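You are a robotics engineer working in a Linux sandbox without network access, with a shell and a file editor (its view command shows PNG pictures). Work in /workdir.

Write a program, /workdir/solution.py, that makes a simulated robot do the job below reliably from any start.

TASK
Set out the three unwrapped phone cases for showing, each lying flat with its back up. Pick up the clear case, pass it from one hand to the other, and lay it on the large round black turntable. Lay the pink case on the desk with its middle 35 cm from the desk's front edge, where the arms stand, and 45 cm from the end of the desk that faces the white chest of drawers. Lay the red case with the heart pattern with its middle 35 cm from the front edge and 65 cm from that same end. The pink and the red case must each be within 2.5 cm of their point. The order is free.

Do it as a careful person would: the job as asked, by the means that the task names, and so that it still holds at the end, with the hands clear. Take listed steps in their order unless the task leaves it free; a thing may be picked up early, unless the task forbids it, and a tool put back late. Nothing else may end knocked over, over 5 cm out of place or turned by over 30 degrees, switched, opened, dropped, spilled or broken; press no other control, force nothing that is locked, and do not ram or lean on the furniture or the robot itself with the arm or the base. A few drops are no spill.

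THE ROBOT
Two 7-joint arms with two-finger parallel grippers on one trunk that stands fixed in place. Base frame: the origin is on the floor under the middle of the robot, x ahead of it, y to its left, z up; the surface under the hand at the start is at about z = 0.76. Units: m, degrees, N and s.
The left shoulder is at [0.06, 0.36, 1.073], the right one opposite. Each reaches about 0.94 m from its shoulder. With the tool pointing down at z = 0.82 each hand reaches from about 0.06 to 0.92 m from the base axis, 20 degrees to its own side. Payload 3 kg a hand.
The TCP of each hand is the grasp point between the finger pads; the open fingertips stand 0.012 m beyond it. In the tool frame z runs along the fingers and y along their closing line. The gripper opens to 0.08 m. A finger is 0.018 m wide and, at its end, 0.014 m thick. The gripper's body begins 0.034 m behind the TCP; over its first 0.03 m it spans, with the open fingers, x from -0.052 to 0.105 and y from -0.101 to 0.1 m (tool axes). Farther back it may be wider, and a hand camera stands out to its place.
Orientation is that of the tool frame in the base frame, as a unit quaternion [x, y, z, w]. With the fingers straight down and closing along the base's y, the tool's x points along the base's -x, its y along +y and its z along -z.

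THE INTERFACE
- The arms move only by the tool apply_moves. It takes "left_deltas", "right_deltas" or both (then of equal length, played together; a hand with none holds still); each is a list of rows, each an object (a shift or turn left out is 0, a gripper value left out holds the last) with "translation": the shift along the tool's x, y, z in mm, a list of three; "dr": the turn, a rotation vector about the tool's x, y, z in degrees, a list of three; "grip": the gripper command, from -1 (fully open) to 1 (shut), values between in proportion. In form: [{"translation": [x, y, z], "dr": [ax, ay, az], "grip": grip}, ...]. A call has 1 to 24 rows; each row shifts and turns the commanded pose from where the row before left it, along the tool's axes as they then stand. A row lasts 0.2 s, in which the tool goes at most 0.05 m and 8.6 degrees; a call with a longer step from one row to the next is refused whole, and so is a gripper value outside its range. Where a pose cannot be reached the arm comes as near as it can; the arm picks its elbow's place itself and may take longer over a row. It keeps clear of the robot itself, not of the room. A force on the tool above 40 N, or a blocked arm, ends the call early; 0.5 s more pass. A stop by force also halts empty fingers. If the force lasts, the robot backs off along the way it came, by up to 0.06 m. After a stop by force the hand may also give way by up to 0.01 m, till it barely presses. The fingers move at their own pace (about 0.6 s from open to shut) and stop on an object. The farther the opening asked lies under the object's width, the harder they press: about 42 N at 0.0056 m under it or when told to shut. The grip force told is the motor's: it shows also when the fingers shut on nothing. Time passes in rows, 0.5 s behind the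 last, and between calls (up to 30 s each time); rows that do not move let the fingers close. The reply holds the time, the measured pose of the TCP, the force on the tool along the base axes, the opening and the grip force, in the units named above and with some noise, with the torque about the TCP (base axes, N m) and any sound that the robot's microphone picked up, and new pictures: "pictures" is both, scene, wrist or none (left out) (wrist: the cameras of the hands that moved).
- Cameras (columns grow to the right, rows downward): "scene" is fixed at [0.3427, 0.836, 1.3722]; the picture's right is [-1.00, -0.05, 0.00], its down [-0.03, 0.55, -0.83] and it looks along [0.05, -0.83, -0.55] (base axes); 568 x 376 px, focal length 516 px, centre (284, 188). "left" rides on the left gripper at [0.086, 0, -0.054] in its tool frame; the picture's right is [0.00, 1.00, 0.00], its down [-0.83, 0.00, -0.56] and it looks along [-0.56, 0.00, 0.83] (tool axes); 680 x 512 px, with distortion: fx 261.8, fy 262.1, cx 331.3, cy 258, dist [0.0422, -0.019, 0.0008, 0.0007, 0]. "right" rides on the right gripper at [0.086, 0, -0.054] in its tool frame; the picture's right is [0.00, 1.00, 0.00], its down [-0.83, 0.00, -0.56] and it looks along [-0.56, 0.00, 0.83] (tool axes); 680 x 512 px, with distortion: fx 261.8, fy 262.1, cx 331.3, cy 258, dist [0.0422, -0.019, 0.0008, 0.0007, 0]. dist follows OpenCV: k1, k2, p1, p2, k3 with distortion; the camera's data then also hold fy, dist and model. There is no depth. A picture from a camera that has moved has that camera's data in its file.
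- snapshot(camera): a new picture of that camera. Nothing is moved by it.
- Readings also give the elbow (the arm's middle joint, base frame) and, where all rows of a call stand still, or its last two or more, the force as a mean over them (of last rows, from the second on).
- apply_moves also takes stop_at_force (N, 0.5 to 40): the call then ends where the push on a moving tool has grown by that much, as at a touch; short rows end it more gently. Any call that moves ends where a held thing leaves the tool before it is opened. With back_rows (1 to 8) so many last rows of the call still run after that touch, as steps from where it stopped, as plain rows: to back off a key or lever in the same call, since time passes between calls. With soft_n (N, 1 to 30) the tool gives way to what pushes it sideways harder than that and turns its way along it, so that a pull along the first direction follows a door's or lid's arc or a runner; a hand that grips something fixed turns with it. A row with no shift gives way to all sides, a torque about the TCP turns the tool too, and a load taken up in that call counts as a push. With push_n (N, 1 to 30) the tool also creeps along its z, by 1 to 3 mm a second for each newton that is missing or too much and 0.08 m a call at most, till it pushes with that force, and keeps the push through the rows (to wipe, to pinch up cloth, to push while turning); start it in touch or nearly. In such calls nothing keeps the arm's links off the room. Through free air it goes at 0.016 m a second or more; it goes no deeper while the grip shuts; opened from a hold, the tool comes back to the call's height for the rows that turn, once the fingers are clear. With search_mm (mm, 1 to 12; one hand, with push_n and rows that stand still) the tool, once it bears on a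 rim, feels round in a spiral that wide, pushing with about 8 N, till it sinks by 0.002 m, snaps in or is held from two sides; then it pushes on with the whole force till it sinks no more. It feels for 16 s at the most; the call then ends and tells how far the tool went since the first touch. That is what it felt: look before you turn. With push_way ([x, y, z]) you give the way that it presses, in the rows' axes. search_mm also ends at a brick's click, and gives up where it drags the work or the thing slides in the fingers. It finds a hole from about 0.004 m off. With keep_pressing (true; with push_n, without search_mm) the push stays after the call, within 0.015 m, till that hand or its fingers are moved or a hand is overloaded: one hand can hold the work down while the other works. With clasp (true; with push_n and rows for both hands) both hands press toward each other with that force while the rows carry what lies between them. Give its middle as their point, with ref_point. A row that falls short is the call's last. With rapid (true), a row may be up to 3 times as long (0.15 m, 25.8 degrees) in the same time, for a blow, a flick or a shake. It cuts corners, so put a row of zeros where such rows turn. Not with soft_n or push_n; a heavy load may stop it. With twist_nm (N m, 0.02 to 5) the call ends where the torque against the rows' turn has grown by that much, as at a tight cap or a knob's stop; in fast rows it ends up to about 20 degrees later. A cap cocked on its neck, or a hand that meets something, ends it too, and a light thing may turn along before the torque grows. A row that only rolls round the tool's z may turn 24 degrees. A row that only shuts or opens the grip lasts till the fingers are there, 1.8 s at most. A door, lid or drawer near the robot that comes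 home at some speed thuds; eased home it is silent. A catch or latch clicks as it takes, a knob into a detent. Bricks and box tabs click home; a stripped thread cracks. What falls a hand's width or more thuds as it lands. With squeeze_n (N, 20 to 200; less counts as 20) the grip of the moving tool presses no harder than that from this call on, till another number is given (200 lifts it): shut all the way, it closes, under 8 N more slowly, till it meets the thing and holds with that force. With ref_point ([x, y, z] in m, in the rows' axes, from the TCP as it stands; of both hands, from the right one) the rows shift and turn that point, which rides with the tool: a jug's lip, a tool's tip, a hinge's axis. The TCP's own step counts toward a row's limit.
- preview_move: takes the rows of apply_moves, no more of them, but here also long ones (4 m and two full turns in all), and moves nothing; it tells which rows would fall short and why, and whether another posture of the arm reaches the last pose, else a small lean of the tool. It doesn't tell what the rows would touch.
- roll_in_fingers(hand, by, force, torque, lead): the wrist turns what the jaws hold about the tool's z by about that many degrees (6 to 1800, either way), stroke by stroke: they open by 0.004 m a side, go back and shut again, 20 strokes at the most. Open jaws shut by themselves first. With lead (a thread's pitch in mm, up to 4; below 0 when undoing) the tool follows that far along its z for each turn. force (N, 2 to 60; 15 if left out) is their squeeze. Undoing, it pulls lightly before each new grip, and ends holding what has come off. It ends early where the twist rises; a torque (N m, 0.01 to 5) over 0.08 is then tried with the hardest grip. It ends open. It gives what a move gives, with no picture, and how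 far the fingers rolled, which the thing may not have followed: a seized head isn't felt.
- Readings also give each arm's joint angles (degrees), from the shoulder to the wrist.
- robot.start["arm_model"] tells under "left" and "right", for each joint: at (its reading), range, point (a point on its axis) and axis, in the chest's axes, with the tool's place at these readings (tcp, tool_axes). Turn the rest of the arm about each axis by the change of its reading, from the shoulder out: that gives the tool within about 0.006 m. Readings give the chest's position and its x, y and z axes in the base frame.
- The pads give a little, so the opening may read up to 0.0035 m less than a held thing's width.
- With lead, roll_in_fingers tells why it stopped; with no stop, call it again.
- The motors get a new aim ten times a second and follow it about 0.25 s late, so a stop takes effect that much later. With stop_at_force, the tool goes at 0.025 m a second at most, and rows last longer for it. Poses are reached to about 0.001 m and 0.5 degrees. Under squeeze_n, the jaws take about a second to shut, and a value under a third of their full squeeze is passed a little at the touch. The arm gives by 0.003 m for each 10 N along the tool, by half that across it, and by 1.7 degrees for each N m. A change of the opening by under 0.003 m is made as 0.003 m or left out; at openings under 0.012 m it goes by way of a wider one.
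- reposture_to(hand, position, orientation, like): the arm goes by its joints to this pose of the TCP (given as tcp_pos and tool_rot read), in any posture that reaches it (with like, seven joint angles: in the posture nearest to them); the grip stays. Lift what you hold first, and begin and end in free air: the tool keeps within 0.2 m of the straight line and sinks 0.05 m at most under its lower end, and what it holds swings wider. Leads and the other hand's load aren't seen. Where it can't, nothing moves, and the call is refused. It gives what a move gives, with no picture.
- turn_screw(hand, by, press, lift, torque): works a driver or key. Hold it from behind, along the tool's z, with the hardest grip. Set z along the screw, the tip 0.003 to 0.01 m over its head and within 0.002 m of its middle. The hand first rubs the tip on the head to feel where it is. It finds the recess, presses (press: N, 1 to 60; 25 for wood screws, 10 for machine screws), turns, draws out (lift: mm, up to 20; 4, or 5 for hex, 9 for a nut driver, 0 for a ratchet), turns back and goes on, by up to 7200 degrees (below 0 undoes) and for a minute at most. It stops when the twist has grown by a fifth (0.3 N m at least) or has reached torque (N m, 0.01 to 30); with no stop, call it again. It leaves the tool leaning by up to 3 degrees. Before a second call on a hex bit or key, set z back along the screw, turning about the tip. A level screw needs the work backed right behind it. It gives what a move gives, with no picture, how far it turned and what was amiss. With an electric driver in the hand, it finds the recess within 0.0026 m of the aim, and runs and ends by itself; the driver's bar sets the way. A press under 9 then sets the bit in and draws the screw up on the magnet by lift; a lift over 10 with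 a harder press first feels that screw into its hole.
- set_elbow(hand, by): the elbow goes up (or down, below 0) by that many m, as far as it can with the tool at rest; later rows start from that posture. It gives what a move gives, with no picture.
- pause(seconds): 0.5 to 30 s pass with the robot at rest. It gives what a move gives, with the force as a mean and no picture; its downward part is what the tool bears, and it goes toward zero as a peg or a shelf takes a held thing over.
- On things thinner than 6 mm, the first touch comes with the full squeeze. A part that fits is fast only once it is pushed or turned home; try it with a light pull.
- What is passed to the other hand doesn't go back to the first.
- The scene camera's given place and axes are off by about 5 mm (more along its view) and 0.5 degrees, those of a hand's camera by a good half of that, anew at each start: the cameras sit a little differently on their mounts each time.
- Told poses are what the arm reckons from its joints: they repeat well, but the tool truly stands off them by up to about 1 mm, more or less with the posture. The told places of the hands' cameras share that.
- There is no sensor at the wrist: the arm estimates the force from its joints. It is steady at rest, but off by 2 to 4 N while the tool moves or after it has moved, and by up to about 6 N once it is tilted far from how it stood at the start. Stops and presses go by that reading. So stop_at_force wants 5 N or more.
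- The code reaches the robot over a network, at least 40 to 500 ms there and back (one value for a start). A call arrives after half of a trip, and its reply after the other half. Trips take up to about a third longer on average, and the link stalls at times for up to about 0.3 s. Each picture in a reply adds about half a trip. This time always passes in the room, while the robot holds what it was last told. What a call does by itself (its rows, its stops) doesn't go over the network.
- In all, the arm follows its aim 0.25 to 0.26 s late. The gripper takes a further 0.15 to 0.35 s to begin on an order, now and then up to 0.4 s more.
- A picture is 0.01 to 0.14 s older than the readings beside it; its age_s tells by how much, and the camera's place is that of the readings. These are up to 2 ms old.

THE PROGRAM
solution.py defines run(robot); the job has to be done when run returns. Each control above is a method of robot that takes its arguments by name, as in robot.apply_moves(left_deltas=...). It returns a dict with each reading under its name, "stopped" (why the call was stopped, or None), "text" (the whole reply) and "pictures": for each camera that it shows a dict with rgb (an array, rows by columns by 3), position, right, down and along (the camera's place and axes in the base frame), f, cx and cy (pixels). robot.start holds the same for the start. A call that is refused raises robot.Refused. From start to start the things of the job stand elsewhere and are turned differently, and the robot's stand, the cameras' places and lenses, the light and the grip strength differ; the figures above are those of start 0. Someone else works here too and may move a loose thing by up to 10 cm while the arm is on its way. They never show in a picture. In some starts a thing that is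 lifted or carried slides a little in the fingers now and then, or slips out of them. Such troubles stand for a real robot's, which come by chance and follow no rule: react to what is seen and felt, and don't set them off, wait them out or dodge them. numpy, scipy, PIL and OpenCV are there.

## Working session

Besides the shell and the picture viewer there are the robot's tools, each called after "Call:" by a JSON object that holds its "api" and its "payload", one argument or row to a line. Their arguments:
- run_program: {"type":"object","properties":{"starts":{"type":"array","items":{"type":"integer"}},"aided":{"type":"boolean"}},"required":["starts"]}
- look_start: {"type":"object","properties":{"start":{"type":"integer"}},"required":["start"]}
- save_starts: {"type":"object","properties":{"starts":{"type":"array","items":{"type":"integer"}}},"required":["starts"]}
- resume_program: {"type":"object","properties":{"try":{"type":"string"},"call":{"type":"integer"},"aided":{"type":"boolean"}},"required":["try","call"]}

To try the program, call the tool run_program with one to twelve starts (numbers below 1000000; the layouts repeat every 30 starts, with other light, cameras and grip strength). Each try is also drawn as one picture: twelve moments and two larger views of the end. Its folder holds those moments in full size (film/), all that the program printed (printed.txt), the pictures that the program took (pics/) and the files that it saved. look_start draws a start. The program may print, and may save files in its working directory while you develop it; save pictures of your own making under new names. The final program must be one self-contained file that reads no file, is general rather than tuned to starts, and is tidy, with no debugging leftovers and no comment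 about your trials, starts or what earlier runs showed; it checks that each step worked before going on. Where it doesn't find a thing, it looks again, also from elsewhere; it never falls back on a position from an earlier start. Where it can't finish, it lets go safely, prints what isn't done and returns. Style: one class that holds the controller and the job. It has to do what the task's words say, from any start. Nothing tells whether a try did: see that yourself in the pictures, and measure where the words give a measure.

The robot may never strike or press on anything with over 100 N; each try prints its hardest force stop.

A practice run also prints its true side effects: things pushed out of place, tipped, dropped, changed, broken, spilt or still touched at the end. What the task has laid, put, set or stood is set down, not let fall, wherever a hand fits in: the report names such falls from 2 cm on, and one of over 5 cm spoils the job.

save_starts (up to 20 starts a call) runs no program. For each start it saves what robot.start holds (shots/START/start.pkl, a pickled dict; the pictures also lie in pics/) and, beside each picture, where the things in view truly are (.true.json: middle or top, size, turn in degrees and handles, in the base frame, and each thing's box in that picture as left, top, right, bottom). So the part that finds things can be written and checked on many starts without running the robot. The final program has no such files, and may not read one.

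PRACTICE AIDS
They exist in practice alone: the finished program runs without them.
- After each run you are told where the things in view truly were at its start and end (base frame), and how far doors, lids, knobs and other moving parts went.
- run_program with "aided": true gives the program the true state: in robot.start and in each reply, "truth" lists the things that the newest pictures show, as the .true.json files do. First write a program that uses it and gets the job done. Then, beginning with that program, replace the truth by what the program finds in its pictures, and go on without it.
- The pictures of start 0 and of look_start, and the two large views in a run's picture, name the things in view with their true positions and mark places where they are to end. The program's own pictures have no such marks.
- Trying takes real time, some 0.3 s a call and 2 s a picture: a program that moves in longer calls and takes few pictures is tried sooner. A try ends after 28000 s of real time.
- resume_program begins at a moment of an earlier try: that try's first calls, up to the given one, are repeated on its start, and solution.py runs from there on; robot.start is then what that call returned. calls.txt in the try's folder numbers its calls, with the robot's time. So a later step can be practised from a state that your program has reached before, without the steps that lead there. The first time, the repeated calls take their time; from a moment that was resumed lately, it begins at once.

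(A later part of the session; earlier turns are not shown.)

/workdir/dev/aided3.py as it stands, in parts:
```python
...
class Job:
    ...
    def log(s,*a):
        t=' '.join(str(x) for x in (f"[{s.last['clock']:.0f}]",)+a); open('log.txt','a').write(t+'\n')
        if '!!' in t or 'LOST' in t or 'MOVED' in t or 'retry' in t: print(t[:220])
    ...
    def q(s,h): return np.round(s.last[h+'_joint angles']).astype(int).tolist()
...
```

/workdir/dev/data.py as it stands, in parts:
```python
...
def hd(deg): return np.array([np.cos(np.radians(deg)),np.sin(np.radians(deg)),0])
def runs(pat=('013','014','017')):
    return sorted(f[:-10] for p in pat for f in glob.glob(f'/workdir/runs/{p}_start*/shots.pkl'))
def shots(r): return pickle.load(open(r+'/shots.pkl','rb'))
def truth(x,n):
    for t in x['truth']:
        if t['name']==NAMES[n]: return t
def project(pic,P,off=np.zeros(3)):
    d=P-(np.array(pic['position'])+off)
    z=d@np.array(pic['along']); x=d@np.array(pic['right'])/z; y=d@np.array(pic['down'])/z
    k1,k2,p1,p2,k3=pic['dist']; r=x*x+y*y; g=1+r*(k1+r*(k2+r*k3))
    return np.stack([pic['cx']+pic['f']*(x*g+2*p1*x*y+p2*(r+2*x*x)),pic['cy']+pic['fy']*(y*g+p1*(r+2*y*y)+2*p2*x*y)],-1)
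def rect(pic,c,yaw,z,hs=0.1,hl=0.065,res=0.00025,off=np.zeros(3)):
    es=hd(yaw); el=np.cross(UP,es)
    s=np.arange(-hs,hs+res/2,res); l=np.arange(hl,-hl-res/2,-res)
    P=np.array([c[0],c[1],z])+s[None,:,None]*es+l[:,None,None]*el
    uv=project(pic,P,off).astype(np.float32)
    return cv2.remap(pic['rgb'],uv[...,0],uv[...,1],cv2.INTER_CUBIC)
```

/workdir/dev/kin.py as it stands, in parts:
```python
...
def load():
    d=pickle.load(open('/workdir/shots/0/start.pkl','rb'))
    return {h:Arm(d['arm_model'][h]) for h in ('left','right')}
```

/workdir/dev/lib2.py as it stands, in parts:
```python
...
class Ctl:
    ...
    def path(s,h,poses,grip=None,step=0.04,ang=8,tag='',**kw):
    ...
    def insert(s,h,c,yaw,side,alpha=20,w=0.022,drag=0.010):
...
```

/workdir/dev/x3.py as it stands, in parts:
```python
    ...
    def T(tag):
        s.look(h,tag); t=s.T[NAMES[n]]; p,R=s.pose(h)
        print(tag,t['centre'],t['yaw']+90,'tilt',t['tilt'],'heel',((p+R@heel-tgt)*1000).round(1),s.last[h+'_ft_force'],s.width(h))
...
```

View /workdir/dev/o.png

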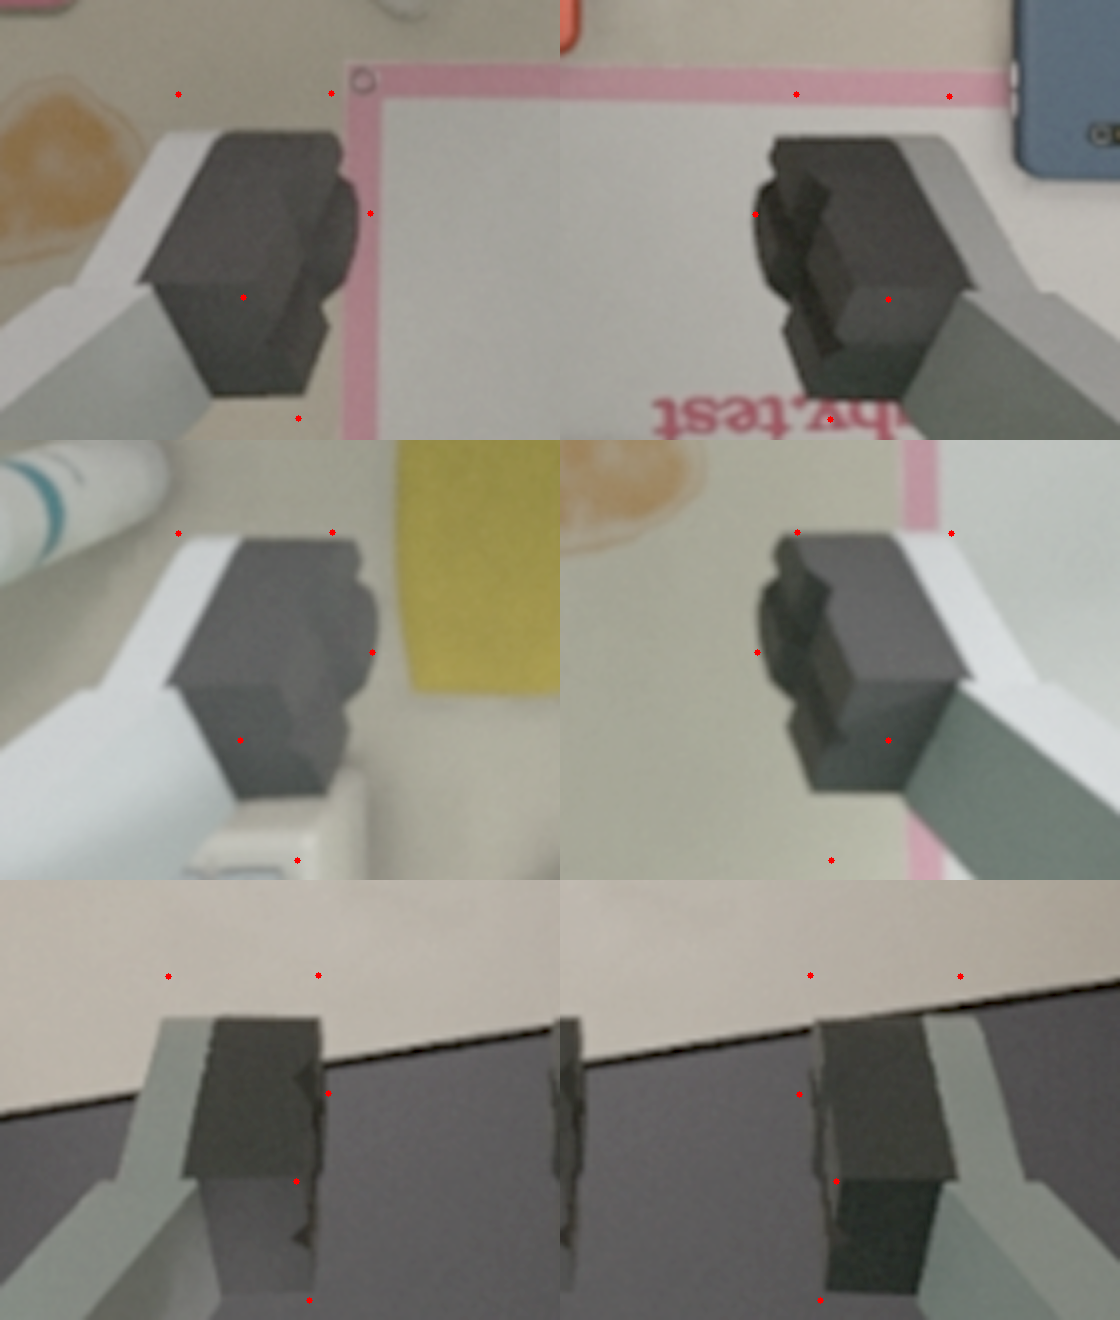

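```bash
cd /workdir && cat > dev/padfit.py <<'E'
import sys; sys.path.insert(0,'/workdir/dev')
from data import *
from scipy.optimize import minimize
from scipy.ndimage import map_coordinates
def edges(g,w):
    a1,z1,t,a2,z0,t2,a3,z3=g
    E=[]
    k=np.linspace(0,1,8)[:,None]
    for sg in (-1,1):
        h=w/2
        for A,B in [((a1,h+0.001,z1),(a1,h+0.008,z1)),((a1,h+t,z1-0.002),(a1,h+t,z1-0.016)),((0.007,h+t2,z0),(-0.007,h+t2,z0)),((a2,h+0.008,z0),(a2,h+0.002,z0))]:
            A=np.array(A)*[1,sg,1];B=np.array(B)*[1,sg,1]
            E.append((A+(B-A)*k,sg))
    return E
def prep(x):
    L=np.log(x['pic']['rgb'].astype(np.float32).mean(2)+12); return cv2.GaussianBlur(L,(0,0),0.7)
def score(x,g,offs):
    p,R=x['tool']; tot=0
    for P,sg in edges(g,x['width']):
        uv=project(x['pic'],p+(P[None]-offs[:,None])@R.T)
        t=uv[:,-1]-uv[:,0]; t/=np.linalg.norm(t,axis=1)[:,None]
        n=(np.c_[t[:,1],-t[:,0]]*sg)[:,None]
        f=lambda q:map_coordinates(x['L'],[q[...,1],q[...,0]],order=1)
        d=f(uv+1.2*n)-f(uv-1.2*n)
        tot=tot+np.tanh(d/0.8).mean(1)
    return tot/8
G0=np.array([0.009,0.012,0.010,-0.009,-0.0055,0.009,0,0])
def coarse(x,g):
    r=np.arange(-8,8.1,0.7)/1000
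    O=np.stack(np.meshgrid(r,r,r),-1).reshape(-1,3)
    sc=score(x,g,O); return O[sc.argmax()]
if __name__=='__main__':
    cams=[]
    for r in runs():
        S=shots(r)
        for cam in ('left','right'):
            X=[x for x in S if x['cam']==cam and (x['tag']=='survey' or x['tag'].startswith('hover'))][:3]
            for x in X: x['L']=prep(x); x['pic']=dict(x['pic'],rgb=None)
            cams.append(dict(r=r,cam=cam,X=X,off=coarse(X[0],G0)))
    g=G0.copy()
    for it in range(4):
        for c in cams:
            f=lambda o:-np.mean([score(x,g,o[None]/1000)[0] for x in c['X']])
            res=minimize(f,c['off']*1000,method='Nelder-Mead',options=dict(xatol=0.02,fatol=1e-4,initial_simplex=c['off']*1000+np.r_[np.zeros((1,3)),0.5*np.eye(3)]))
            c['off']=res.x/1000; c['sc']=-res.fun
        for j in range(6):
            ds=np.arange(-1,1.01,0.1)/1000
            v=[np.mean([score(x,g+np.eye(8)[j]*d,c['off'][None])[0] for c in cams[::2] for x in c['X']]) for d in ds]
            if j not in (0,1): g[j]+=ds[np.argmax(v)]
        O=np.array([c['off'] for c in cams])*1000
        print(it,(g*1000).round(2),O.mean(0).round(2),O.std(0).round(2),np.mean([c['sc'] for c in cams]),flush=True)
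    for c in cams: print(c['r'][-12:],c['cam'],(c['off']*1000).round(1),round(c['sc'],2))
    pickle.dump({(c['r'],c['cam']):c['off'] for c in cams},open('/workdir/dev/offs.pkl','wb'))
E
time python3 dev/padfit.py
```

```text
0 [ 9.  12.  10.1 -8.9 -5.5  9.   0.   0. ] [ 1.5   0.17 -1.28] [3.31 2.15 3.43] 0.39549261128360574
1 [ 9.  12.  10.1 -8.8 -5.5  9.   0.   0. ] [ 1.68  0.19 -1.33] [3.32 2.16 3.43] 0.4001326828517697
2 [ 9.  12.  10.2 -8.7 -5.5  9.   0.   0. ] [ 1.75  0.2  -1.32] [3.34 2.16 3.44] 0.4021653008054603
3 [ 9.  12.  10.3 -8.6 -5.5  9.   0.   0. ] [ 1.95  0.19 -1.35] [3.36 2.17 3.44] 0.4041407724673098
s/013_start1 left [ 6.2 -3.7 -2.2] 0.43
s/013_start1 right [ 1.6  3.1 -0.3] 0.42
s/013_start2 left [ 2.  -0.9  1.7] 0.31
s/013_start2 right [-3.1  3.   0.4] 0.45
/014_start10 left [ 4.2  0.4 -4.6] 0.33
/014_start10 right [ 4.5 -2.4 -5. ] 0.5
/014_start11 left [-5.2 -0.5  5.9] 0.35
/014_start11 right [ 4.5 -2.9 -1.8] 0.34
s/014_start4 left [ 4.3  1.1 -1.9] 0.48
s/014_start4 right [ 3.1  1.7 -4.9] 0.43
s/014_start5 left [-1.8 -1.7 -3.3] 0.5
s/014_start5 right [ 0.2 -2.6  0.5] 0.46
s/014_start6 left [ 2.9  1.5 -3.6] 0.51
s/014_start6 right [ 0.1  0.4 -1.4] 0.38
s/014_start7 left [ 9.2 -3.4 -1.9] 0.48
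s/014_start7 right [ 3.9 -0.5 -8.1] 0.41
s/014_start8 left [ 6.  -4.  -7.2] 0.29
s/014_start8 right [ 1.6  4.1 -0.5] 0.48
s/014_start9 left [ 5.   1.7 -1.4] 0.42
s/014_start9 right [ 1.2 -0.3 -2.8] 0.46
/017_start11 left [-5.1 -0.6  6.1] 0.35
/017_start11 right [ 4.6 -2.8 -2. ] 0.37
/017_start12 left [ 0.4  2.1 -3.8] 0.33
/017_start12 right [ 2.5 -0.3 -4.3] 0.45
/017_start13 left [ 5.5  0.7 -6.8] 0.5
/017_start13 right [-2.9 -2.1  5.3] 0.49
/017_start14 left [ 1.4  1.3 -6. ] 0.47
/017_start14 right [-4.1 -1.6  6.8] 0.32
/017_start15 left [ 0.6 -0.3 -2. ] 0.18
/017_start15 right [-1.   0.5  2.3] 0.4
/017_start16 left [-0.3 -1.4  0.1] 0.33
/017_start16 right [-0.7  1.3 -0.7] 0.5
/017_start17 left [ 7.6  4.8 -2.6] 0.41
/017_start17 right [ 7.6  0.1 -1.4] 0.4
/017_start18 left [ 3.5  0.4 -0.7] 0.32
/017_start18 right [-1.4  1.7  2.9] 0.37
/017_start19 left [ 3.9  3.5 -2.8] 0.42
/017_start19 right [ 3.9 -0.7 -1.7] 0.46
/017_start20 left [ 4.4  0.3 -4.8] 0.28
/017_start20 right [-0.5  1.4 -1.7] 0.43
/017_start21 left [0.  3.7 0.4] 0.27
/017_start21 right [-1.5  3.5  2.6] 0.49
/017_start22 left [ 3.7 -2.   2.1] 0.39
/017_start22 right [ 3.4  0.7 -4. ] 0.41
real	0m42.879s
user	0m41.706s
sys	0m0.360s
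```

```bash
cd /workdir && python3 - <<'E'
import sys; sys.path.insert(0,'dev')
from padfit import *
from PIL import Image
offs=pickle.load(open('dev/offs.pkl','rb'))
g=np.array([9,12,10.3,-8.6,-5.5,9,0,0])/1000
rows=[]
for r,cam in [('017_start18','left'),('017_start15','left'),('014_start7','left'),('017_start14','right')]:
    r='/workdir/runs/'+r; S=shots(r); row=[]
    for x in [x for x in S if x['cam']==cam and (x['tag']=='survey' or x['tag'].startswith('hover'))][:2]:
        p,R=x['tool']; pic=x['pic']; off=offs[(r,cam)]
        E=edges(g,x['width'])
        for sg in (-1,1):
            uv=np.vstack([project(pic,p+(P-off)@R.T) for P,s_ in E if s_==sg]); c=uv.mean(0).astype(int)
            k=4; im=cv2.resize(pic['rgb'][c[1]-42:c[1]+42,c[0]-50:c[0]+50],None,fx=k,fy=k,interpolation=cv2.INTER_CUBIC)
            im=(255*(im/255.)**0.6).astype(np.uint8)
            for q in uv: cv2.circle(im,tuple(((q-c+[50,42]+0.5)*k).astype(int)),2,(255,0,0),-1)
            row.append(im)
    rows.append(np.hstack(row))
Image.fromarray(np.vstack(rows)).save('dev/o.png')
E
```

```text
(no output)
```

View /workdir/dev/o.png

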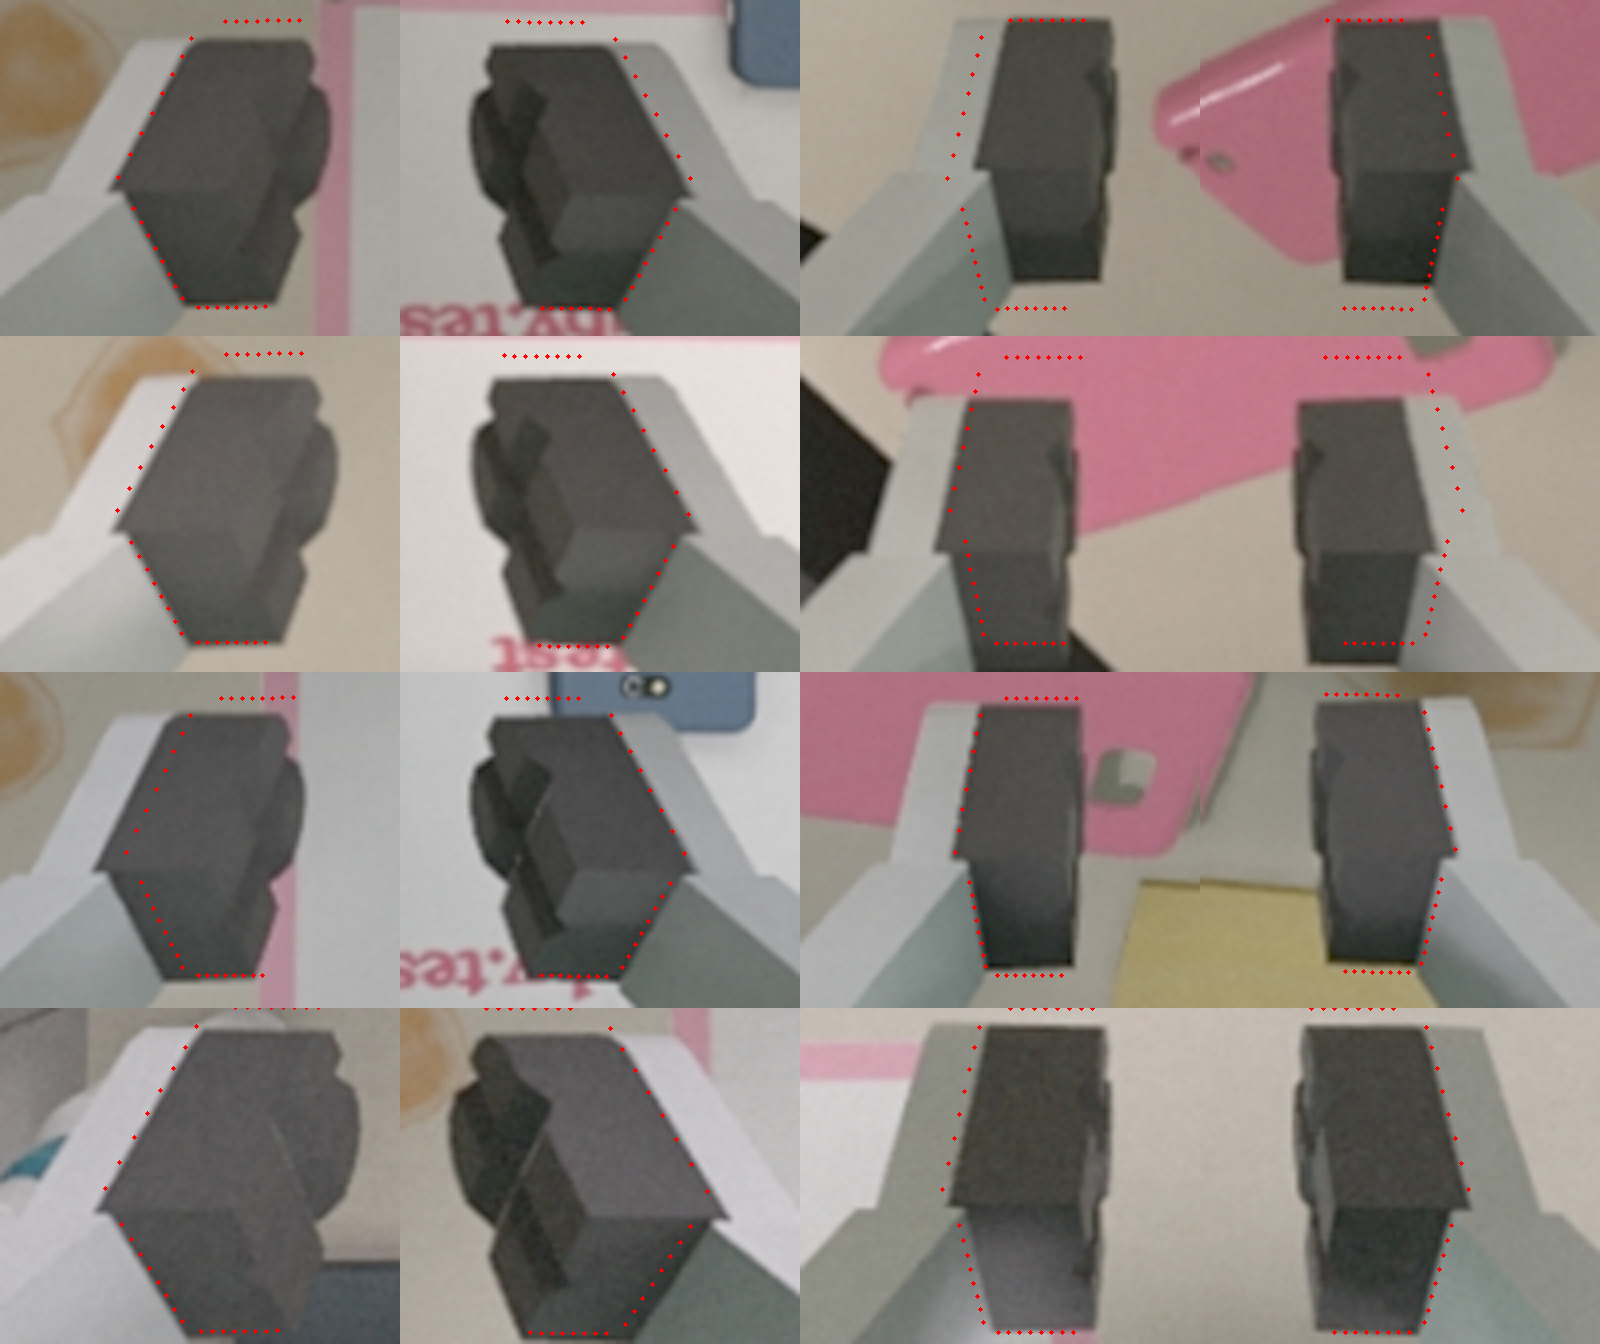

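```bash
cd /workdir && python3 - <<'E'
import sys; sys.path.insert(0,'dev')
from data import *
for r in ['017_start15','017_start18']:
    S=shots('runs/'+r)
    print(r)
    for x in S[:14]:
        p,R=x['tool']; pic=x['pic']
        print(x['tag'],x['cam'],(1000*R.T@(np.array(pic['position'])-p)).round(1),(R.T@np.array(pic['along'])).round(3),(R.T@np.array(pic['right'])).round(3),pic.get('age_s'))
from scipy.spatial.transform import Rotation as Rot
for s in range(0,30,4):
    d=pickle.load(open(f'shots/{s}/start.pkl','rb'))
    for h in ('left','right'):
        p=np.array(d[h+'_tcp_pos']);R=Rot.from_quat(d[h+'_tool_rot']).as_matrix();pic=d['pictures'][h]
        print(s,h,(1000*R.T@(np.array(pic['position'])-p)).round(1),(R.T@np.array(pic['along'])).round(3),pic['f'],pic['cx'],pic['cy'],pic['dist'],pic['rgb'].shape)
E
```

```text
017_start15
survey left [ 87.4   0.8 -53.3] [-0.561 -0.004  0.828] [-0.001  1.     0.004] 0.031
survey right [ 86.    0.6 -54. ] [-0.563 -0.001  0.826] [0.    1.    0.002] 0.023
turntable right [ 86.3   0.6 -53.2] [-0.564 -0.001  0.826] [0.002 1.    0.003] 0.043
hover clear left [ 86.   -1.7 -54. ] [-0.564  0.003  0.826] [ 0.002  1.    -0.002] 0.019
near clear left [ 86.   -1.9 -54.8] [-0.564  0.003  0.826] [ 0.003  1.    -0.002] 0.013
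present left [ 88.    0.6 -54. ] [-0.564 -0.002  0.826] [-0.001  1.     0.002] 0.04
facing right [ 86.5  -0.6 -53.4] [-0.561 -0.001  0.828] [0.    1.    0.002] 0.022
passed left [ 87.9   0.8 -54.6] [-0.562 -0.001  0.827] [0.001 1.    0.002] 0.022
tt2 left [ 87.5  -1.4 -54. ] [-0.564 -0.     0.826] [0.002 1.    0.002] 0.024
over right [ 86.1  -0.  -53.9] [-0.561 -0.001  0.827] [0.002 1.    0.003] 0.04
laid clear right [ 86.3   0.4 -53.2] [-0.563 -0.     0.827] [0.001 1.    0.001] 0.023
hover pink right [ 85.9  -0.2 -53.7] [-0.562  0.     0.827] [0.001 1.    0.001] 0.026
near pink right [ 85.5   0.2 -53.7] [-0.561  0.002  0.828] [ 0.002  1.    -0.001] 0.037
held pink right [ 86.2  -0.2 -53.6] [-0.559  0.002  0.829] [ 0.001  1.    -0.002] 0.035
017_start18
survey left [ 85.2  -0.8 -54.9] [-0.564  0.001  0.826] [ 0.002  1.    -0.   ] 0.032
survey right [ 85.8  -0.6 -53.7] [-0.564  0.003  0.826] [ 0.002  1.    -0.002] 0.046
turntable right [ 86.3  -0.3 -53.3] [-0.565  0.001  0.825] [ 0.     1.    -0.001] 0.025
hover clear left [ 86.1   1.3 -54. ] [-0.559  0.001  0.829] [ 0.002  1.    -0.001] 0.027
near clear left [ 85.4   1.8 -54. ] [-0.56  -0.001  0.829] [-0.001  1.    -0.   ] 0.027
hover clear left [ 86.1   1.4 -53.8] [-0.56   0.002  0.829] [ 0.     1.    -0.002] 0.018
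near clear left [ 86.7   1.3 -53.1] [-0.561  0.002  0.828] [ 0.     1.    -0.002] 0.029
present left [ 85.   -0.7 -53.8] [-0.563  0.001  0.826] [-0.001  1.    -0.001] 0.02
facing right [ 86.4  -0.4 -53.8] [-0.563  0.002  0.827] [ 0.002  1.    -0.001] 0.022
passed left [ 84.9  -0.7 -54. ] [-0.565 -0.     0.825] [-0.001  1.    -0.   ] 0.028
tt2 left [ 85.    0.4 -54.4] [-0.562  0.004  0.827] [ 0.002  1.    -0.004] 0.03
over right [ 86.6  -0.5 -53.6] [-0.563  0.003  0.826] [ 0.002  1.    -0.002] 0.044
laid clear right [ 86.8  -0.2 -54. ] [-0.564  0.001  0.826] [ 0.     1.    -0.001] 0.045
hover pink right [ 86.6   0.1 -53.7] [-0.564 -0.001  0.826] [0.001 1.    0.002] 0.024
0 left [ 85.    0.  -54.4] [-0.561 -0.002  0.828] 261.8 331.3 258.0 [ 0.0422 -0.019   0.0008  0.0007  0.    ] (512, 680, 3)
0 right [ 86.1  -0.2 -53.5] [-0.563 -0.001  0.826] 261.8 331.3 258.0 [ 0.0422 -0.019   0.0008  0.0007  0.    ] (512, 680, 3)
4 left [ 86.3   1.5 -54.4] [-0.562 -0.001  0.827] 261.8 331.3 258.0 [ 0.0422 -0.019   0.0008  0.0007  0.    ] (512, 680, 3)
4 right [ 85.7   0.3 -53.7] [-0.562 -0.001  0.827] 261.8 331.3 258.0 [ 0.0422 -0.019   0.0008  0.0007  0.    ] (512, 680, 3)
8 left [ 84.2  -0.3 -54.1] [-0.562 -0.     0.827] 261.8 331.3 258.0 [ 0.0422 -0.019   0.0008  0.0007  0.    ] (512, 680, 3)
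8 right [ 86.2  -0.3 -53.7] [-0.562  0.     0.827] 261.8 331.3 258.0 [ 0.0422 -0.019   0.0008  0.0007  0.    ] (512, 680, 3)
12 left [ 87.6   0.5 -54.2] [-0.562  0.     0.827] 261.8 331.3 258.0 [ 0.0422 -0.019   0.0008  0.0007  0.    ] (512, 680, 3)
12 right [ 86.3   0.6 -53.5] [-0.562  0.     0.827] 261.8 331.3 258.0 [ 0.0422 -0.019   0.0008  0.0007  0.    ] (512, 680, 3)
16 left [ 87.7   0.3 -53.9] [-0.561  0.001  0.828] 261.8 331.3 258.0 [ 0.0422 -0.019   0.0008  0.0007  0.    ] (512, 680, 3)
16 right [ 86.2   0.4 -53.6] [-0.561  0.     0.828] 261.8 331.3 258.0 [ 0.0422 -0.019   0.0008  0.0007  0.    ] (512, 680, 3)
20 left [ 87.2  -1.1 -54.1] [-0.563  0.001  0.826] 261.8 331.3 258.0 [ 0.0422 -0.019   0.0008  0.0007  0.    ] (512, 680, 3)
20 right [ 86.4   0.4 -54. ] [-0.563  0.002  0.826] 261.8 331.3 258.0 [ 0.0422 -0.019   0.0008  0.0007  0.    ] (512, 680, 3)
24 left [ 87.9  -0.4 -54.2] [-0.561  0.001  0.828] 261.8 331.3 258.0 [ 0.0422 -0.019   0.0008  0.0007  0.    ] (512, 680, 3)
24 right [ 86.4   0.6 -53.4] [-0.562  0.001  0.827] 261.8 331.3 258.0 [ 0.0422 -0.019   0.0008  0.0007  0.    ] (512, 680, 3)
28 left [ 85.6   1.2 -54.1] [-0.561 -0.001  0.828] 261.8 331.3 258.0 [ 0.0422 -0.019   0.0008  0.0007  0.    ] (512, 680, 3)
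28 right [ 85.6  -0.1 -53.5] [-0.561 -0.002  0.828] 261.8 331.3 258.0 [ 0.0422 -0.019   0.0008  0.0007  0.    ] (512, 680, 3)
```

```bash
cd /workdir && cat > dev/padfit.py <<'E'
import sys; sys.path.insert(0,'/workdir/dev')
from data import *
from scipy.optimize import minimize
from scipy.ndimage import map_coordinates
al=np.array([-0.562,0,0.8271]); al/=np.linalg.norm(al)
def nominal(pic): return dict(pic,position=np.array([0.086,0,-0.054]),along=al,right=np.array([0,1.,0]),down=np.cross(al,[0,1.,0]))
def edges(g,w):
    a1,z1,t,a2,z0,t2,t3,t4=g
    E=[]
    k=np.linspace(0,1,8)[:,None]
    for sg in (-1,1):
        h=w/2
        for A,B in [((a1,h+0.001,z1),(a1,h+0.008,z1)),((a1,h+t,z1-0.002),(a1,h+t3,z1-0.016)),((0.007,h+t2,z0),(-0.007,h+t4,z0)),((a2,h+0.0075,z0),(a2,h+0.002,z0))]:
            A=np.array(A)*[1,sg,1];B=np.array(B)*[1,sg,1]
            E.append((A+(B-A)*k,sg))
    return E
def prep(x):
    L=np.log(x['pic']['rgb'].astype(np.float32).mean(2)+12); return cv2.GaussianBlur(L,(0,0),0.7)
def score(x,g,offs):
    tot=0
    for P,sg in edges(g,x['width']):
        uv=project(x['nom'],P[None]-offs[:,None])
        t=uv[:,-1]-uv[:,0]; t/=np.linalg.norm(t,axis=1)[:,None]
        n=(np.c_[t[:,1],-t[:,0]]*sg)[:,None]
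        f=lambda q:map_coordinates(x['L'],[q[...,1],q[...,0]],order=1)
        d=f(uv+1.2*n)-f(uv-1.2*n)
        tot=tot+np.tanh(d/0.8).mean(1)
    return tot/8
G0=np.array([0.009,0.010,0.010,-0.009,-0.0055,0.009,0.010,0.009])
def coarse(x,g):
    r=np.arange(-9,9.1,0.7)/1000
    O=np.stack(np.meshgrid(r,r,r),-1).reshape(-1,3)
    sc=score(x,g,O); return O[sc.argmax()]
if __name__=='__main__':
    cams=[]
    for r in runs():
        S=shots(r)
        for cam in ('left','right'):
            X=[x for x in S if x['cam']==cam and (x['tag']=='survey' or x['tag'].startswith('hover'))][:3]
            for x in X: x['L']=prep(x); x['nom']=nominal(dict(x['pic'],rgb=None)); x['pic']=None
            cams.append(dict(r=r,cam=cam,X=X,off=coarse(X[0],G0)))
    g=G0.copy()
    for it in range(10):
        for c in cams:
            f=lambda o:-np.mean([score(x,g,o[None]/1000)[0] for x in c['X']])
            res=minimize(f,c['off']*1000,method='Nelder-Mead',options=dict(xatol=0.03,fatol=1e-3,initial_simplex=c['off']*1000+np.r_[np.zeros((1,3)),0.5*np.eye(3)]))
            c['off']=res.x/1000; c['sc']=-res.fun
        for j in (1,2,3,5,6,7):
            ds=np.arange(-0.8,0.81,0.1)/1000 if it<2 else np.arange(-0.2,0.21,0.05)/1000
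            v=[np.mean([score(x,g+np.eye(8)[j]*d,c['off'][None])[0] for c in cams[it%2::2] for x in c['X']]) for d in ds]
            g[j]+=ds[np.argmax(v)]
        O=np.array([c['off'] for c in cams])*1000
        print(it,(g*1000).round(2),O.mean(0).round(2),O.std(0).round(2),np.mean([c['sc'] for c in cams]),flush=True)
    print(sorted(round(c['sc'],2) for c in cams))
    pickle.dump(({(c['r'],c['cam']):c['off'] for c in cams},g),open('/workdir/dev/offs.pkl','wb'))
E
time python3 dev/padfit.py
```

```text
0 [ 9.   9.7 10.  -8.7 -5.5  8.6 10.   8.8] [ 1.86  0.21 -1.33] [3.   2.   3.33] 0.6209124624729156
1 [ 9.   9.7  9.7 -8.5 -5.5  8.7  9.9  8.7] [ 1.47  0.2  -1.07] [2.96 1.99 3.3 ] 0.650908350944519
2 [ 9.    9.65  9.65 -8.5  -5.5   8.5   9.8   8.55] [ 1.25  0.19 -0.91] [2.97 1.99 3.3 ] 0.6654104007916017
3 [ 9.    9.65  9.55 -8.35 -5.5   8.55  9.6   8.5 ] [ 1.01  0.19 -0.75] [2.95 1.98 3.29] 0.674500972032547
4 [ 9.    9.6   9.55 -8.35 -5.5   8.35  9.6   8.4 ] [ 0.87  0.18 -0.65] [2.95 1.98 3.28] 0.6797503558072177
5 [ 9.    9.6   9.45 -8.25 -5.5   8.4   9.5   8.35] [ 0.72  0.18 -0.54] [2.94 1.97 3.27] 0.6843506585467946
6 [ 9.    9.6   9.45 -8.25 -5.5   8.25  9.5   8.3 ] [ 0.62  0.18 -0.47] [2.93 1.97 3.27] 0.68720889497887
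7 [ 9.    9.6   9.4  -8.15 -5.5   8.3   9.4   8.25] [ 0.54  0.18 -0.4 ] [2.93 1.97 3.26] 0.6889791095798666
8 [ 9.    9.6   9.4  -8.15 -5.5   8.2   9.4   8.2 ] [ 0.47  0.18 -0.35] [2.93 1.97 3.26] 0.6908726082606749
9 [ 9.    9.6   9.35 -8.1  -5.5   8.25  9.3   8.2 ] [ 0.41  0.18 -0.29] [2.92 1.96 3.26] 0.6919762370261279
[np.float64(0.55), np.float64(0.59), np.float64(0.59), np.float64(0.59), np.float64(0.63), np.float64(0.64), np.float64(0.64), np.float64(0.64), np.float64(0.65), np.float64(0.65), np.float64(0.65), np.float64(0.66), np.float64(0.67), np.float64(0.67), np.float64(0.67), np.float64(0.67), np.float64(0.67), np.float64(0.67), np.float64(0.68), np.float64(0.69), np.float64(0.69), np.float64(0.7), np.float64(0.7), np.float64(0.7), np.float64(0.7), np.float64(0.71), np.float64(0.71), np.float64(0.71), np.float64(0.72), np.float64(0.72), np.float64(0.73), np.float64(0.73), np.float64(0.74), np.float64(0.74), np.float64(0.74), np.float64(0.74), np.float64(0.75), np.float64(0.75), np.float64(0.75), np.float64(0.75), np.float64(0.76), np.float64(0.77), np.float64(0.78), np.float64(0.78)]
real	0m57.500s
user	0m57.299s
sys	0m0.344s
```

```bash
cd /workdir && cat >> dev/data.py <<'E'
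def calibrated(r):
    offs,g=pickle.load(open('/workdir/dev/offs.pkl','rb'))
    S=shots(r)
    for x in S:
        p,R=x['tool']; x['told']=np.array(x['pic']['position'])
        x['pic']=dict(x['pic'],position=p+R@(np.array([0.086,0,-0.054])+offs[(r,x['cam'])]))
    return S
E
python3 - <<'E'
import sys; sys.path.insert(0,'dev')
from data import *
from PIL import Image
acc={}
for r in runs():
    for x in calibrated(r):
        if x['tag'].startswith('hover'):
            n=x['tag'][6:]; t=truth(x,n)
            if t is None: continue
            yaw=t['yaw']+90; p,R=x['tool']
            if np.linalg.norm(p[:2]-t['centre'][:2]-0.05*hd(yaw)[:2])>0.012: continue
            side=1 if R[:,1]@hd(yaw)<0 else -1
            # move the told frame onto the true one
            pic=dict(x['pic']); 
            im=rect(pic,t['centre'],yaw,0.772,0.09,0.06,0.00028).astype(np.float32)
            im*=140/np.median(np.r_[im[:20].reshape(-1,3),im[-20:].reshape(-1,3)],0)
            acc.setdefault((n,side),[]).append(im)
rows=[]
for side in (1,-1):
    row=[]
    for n in ('pink','red','clear'):
        L=acc.get((n,side),[np.zeros_like(im)]); print(n,side,len(L))
        im=np.clip(np.median(L,0),0,255)
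        if n=='clear': im=np.clip((im-130)*3+140,0,255)
        im=im.astype(np.uint8).copy()
        H,W=im.shape[:2]; k=1/0.00028
        cv2.rectangle(im,(int(W/2-0.0745*k),int(H/2-0.043*k)),(int(W/2+0.0745*k),int(H/2+0.043*k)),(0,255,0),1)
        cv2.rectangle(im,(int(W/2+0.0445*k),int(H/2-0.0075*k)),(int(W/2+0.0595*k),int(H/2+0.0185*k)),(0,255,255),1)
        row.append(im)
    rows.append(np.hstack(row))
Image.fromarray(np.vstack(rows)).save('dev/o.png')
E
```

```text
pink 1 20
red 1 5
clear 1 6
pink -1 7
red -1 24
clear -1 19
```

View /workdir/dev/o.png

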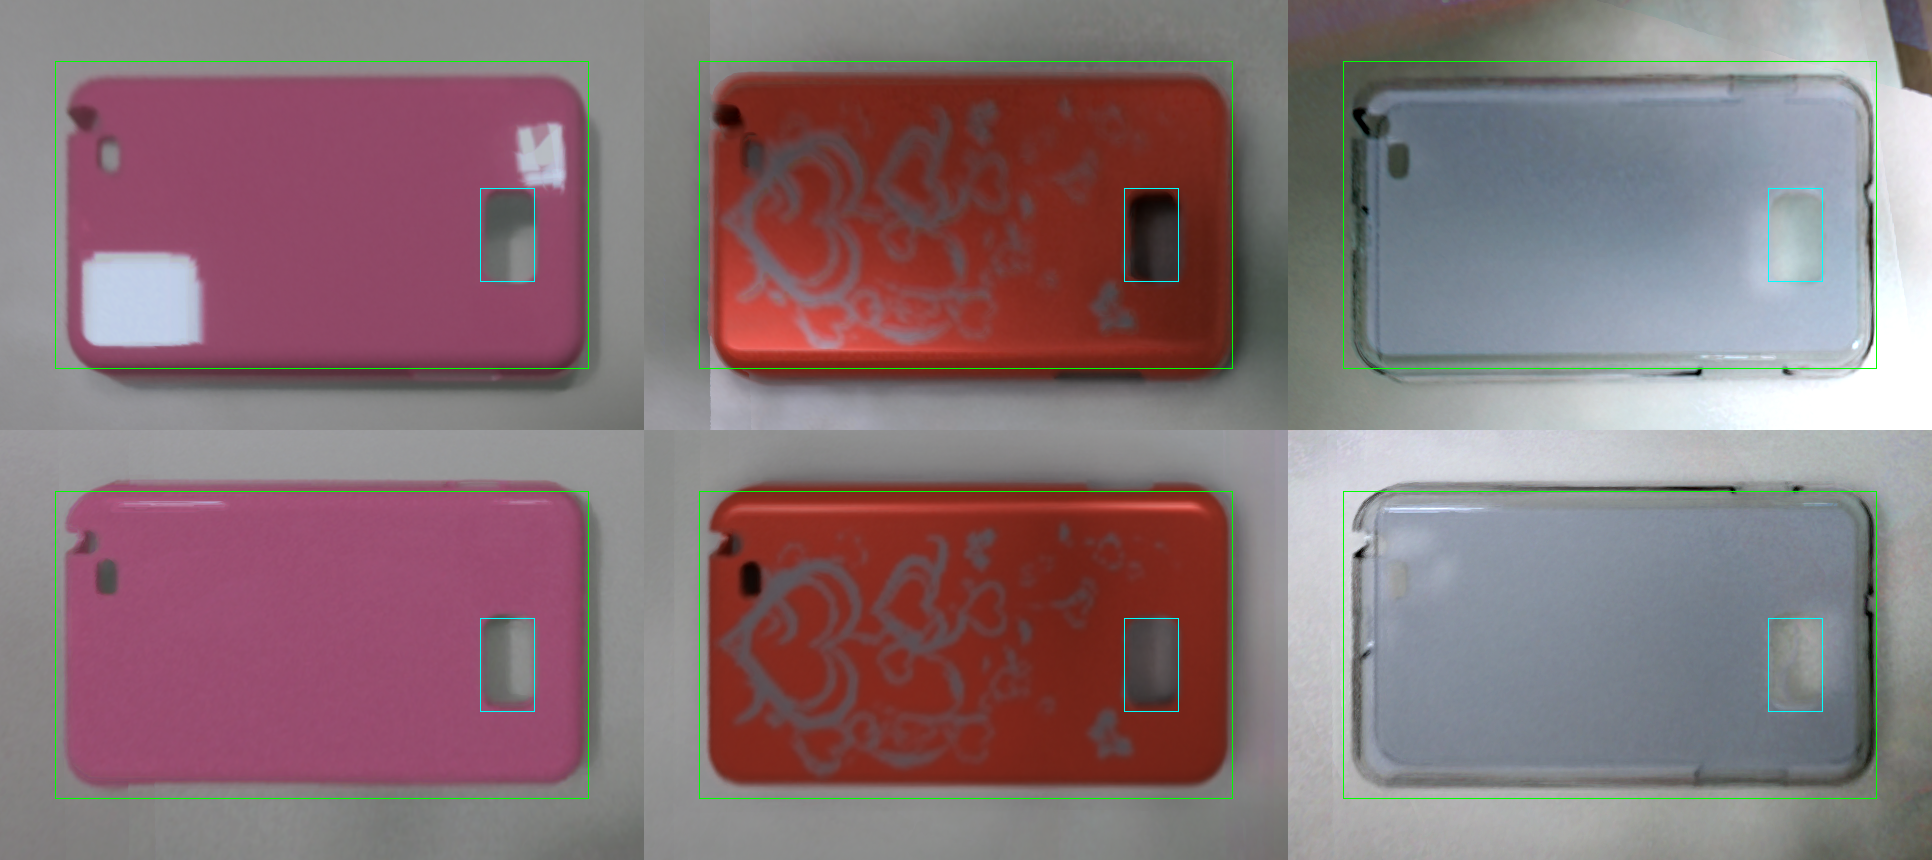

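```bash
cd /workdir && python3 - <<'E'
import sys; sys.path.insert(0,'dev')
from data import *
from PIL import Image
tiles=[]
for r in runs()[::2]:
    S=calibrated(r)
    for x in S[:2]:
        t=truth(x,'clear')
        im=rect(x['pic'],t['centre'],t['yaw']+90,0.766,0.115,0.075,0.00125).astype(np.float32)
        L=np.log(im+8); g=L.mean(2); c=cv2.GaussianBlur(L[...,2]-L[...,0],(0,0),1.0)
        a=np.clip(128+(g-np.median(g))*400,0,255); b=np.clip(100+(c-np.median(c))*900,0,255)
        tiles.append(np.hstack([a,b]).astype(np.uint8))
n=4; rows=[np.hstack(tiles[i:i+n]) for i in range(0,len(tiles)-n+1,n)]
Image.fromarray(np.vstack(rows)).resize((int(rows[0].shape[1]*1.3),int(len(rows)*rows[0].shape[0]*1.3))).save('dev/o.png')
E
```

```text
(no output)
```

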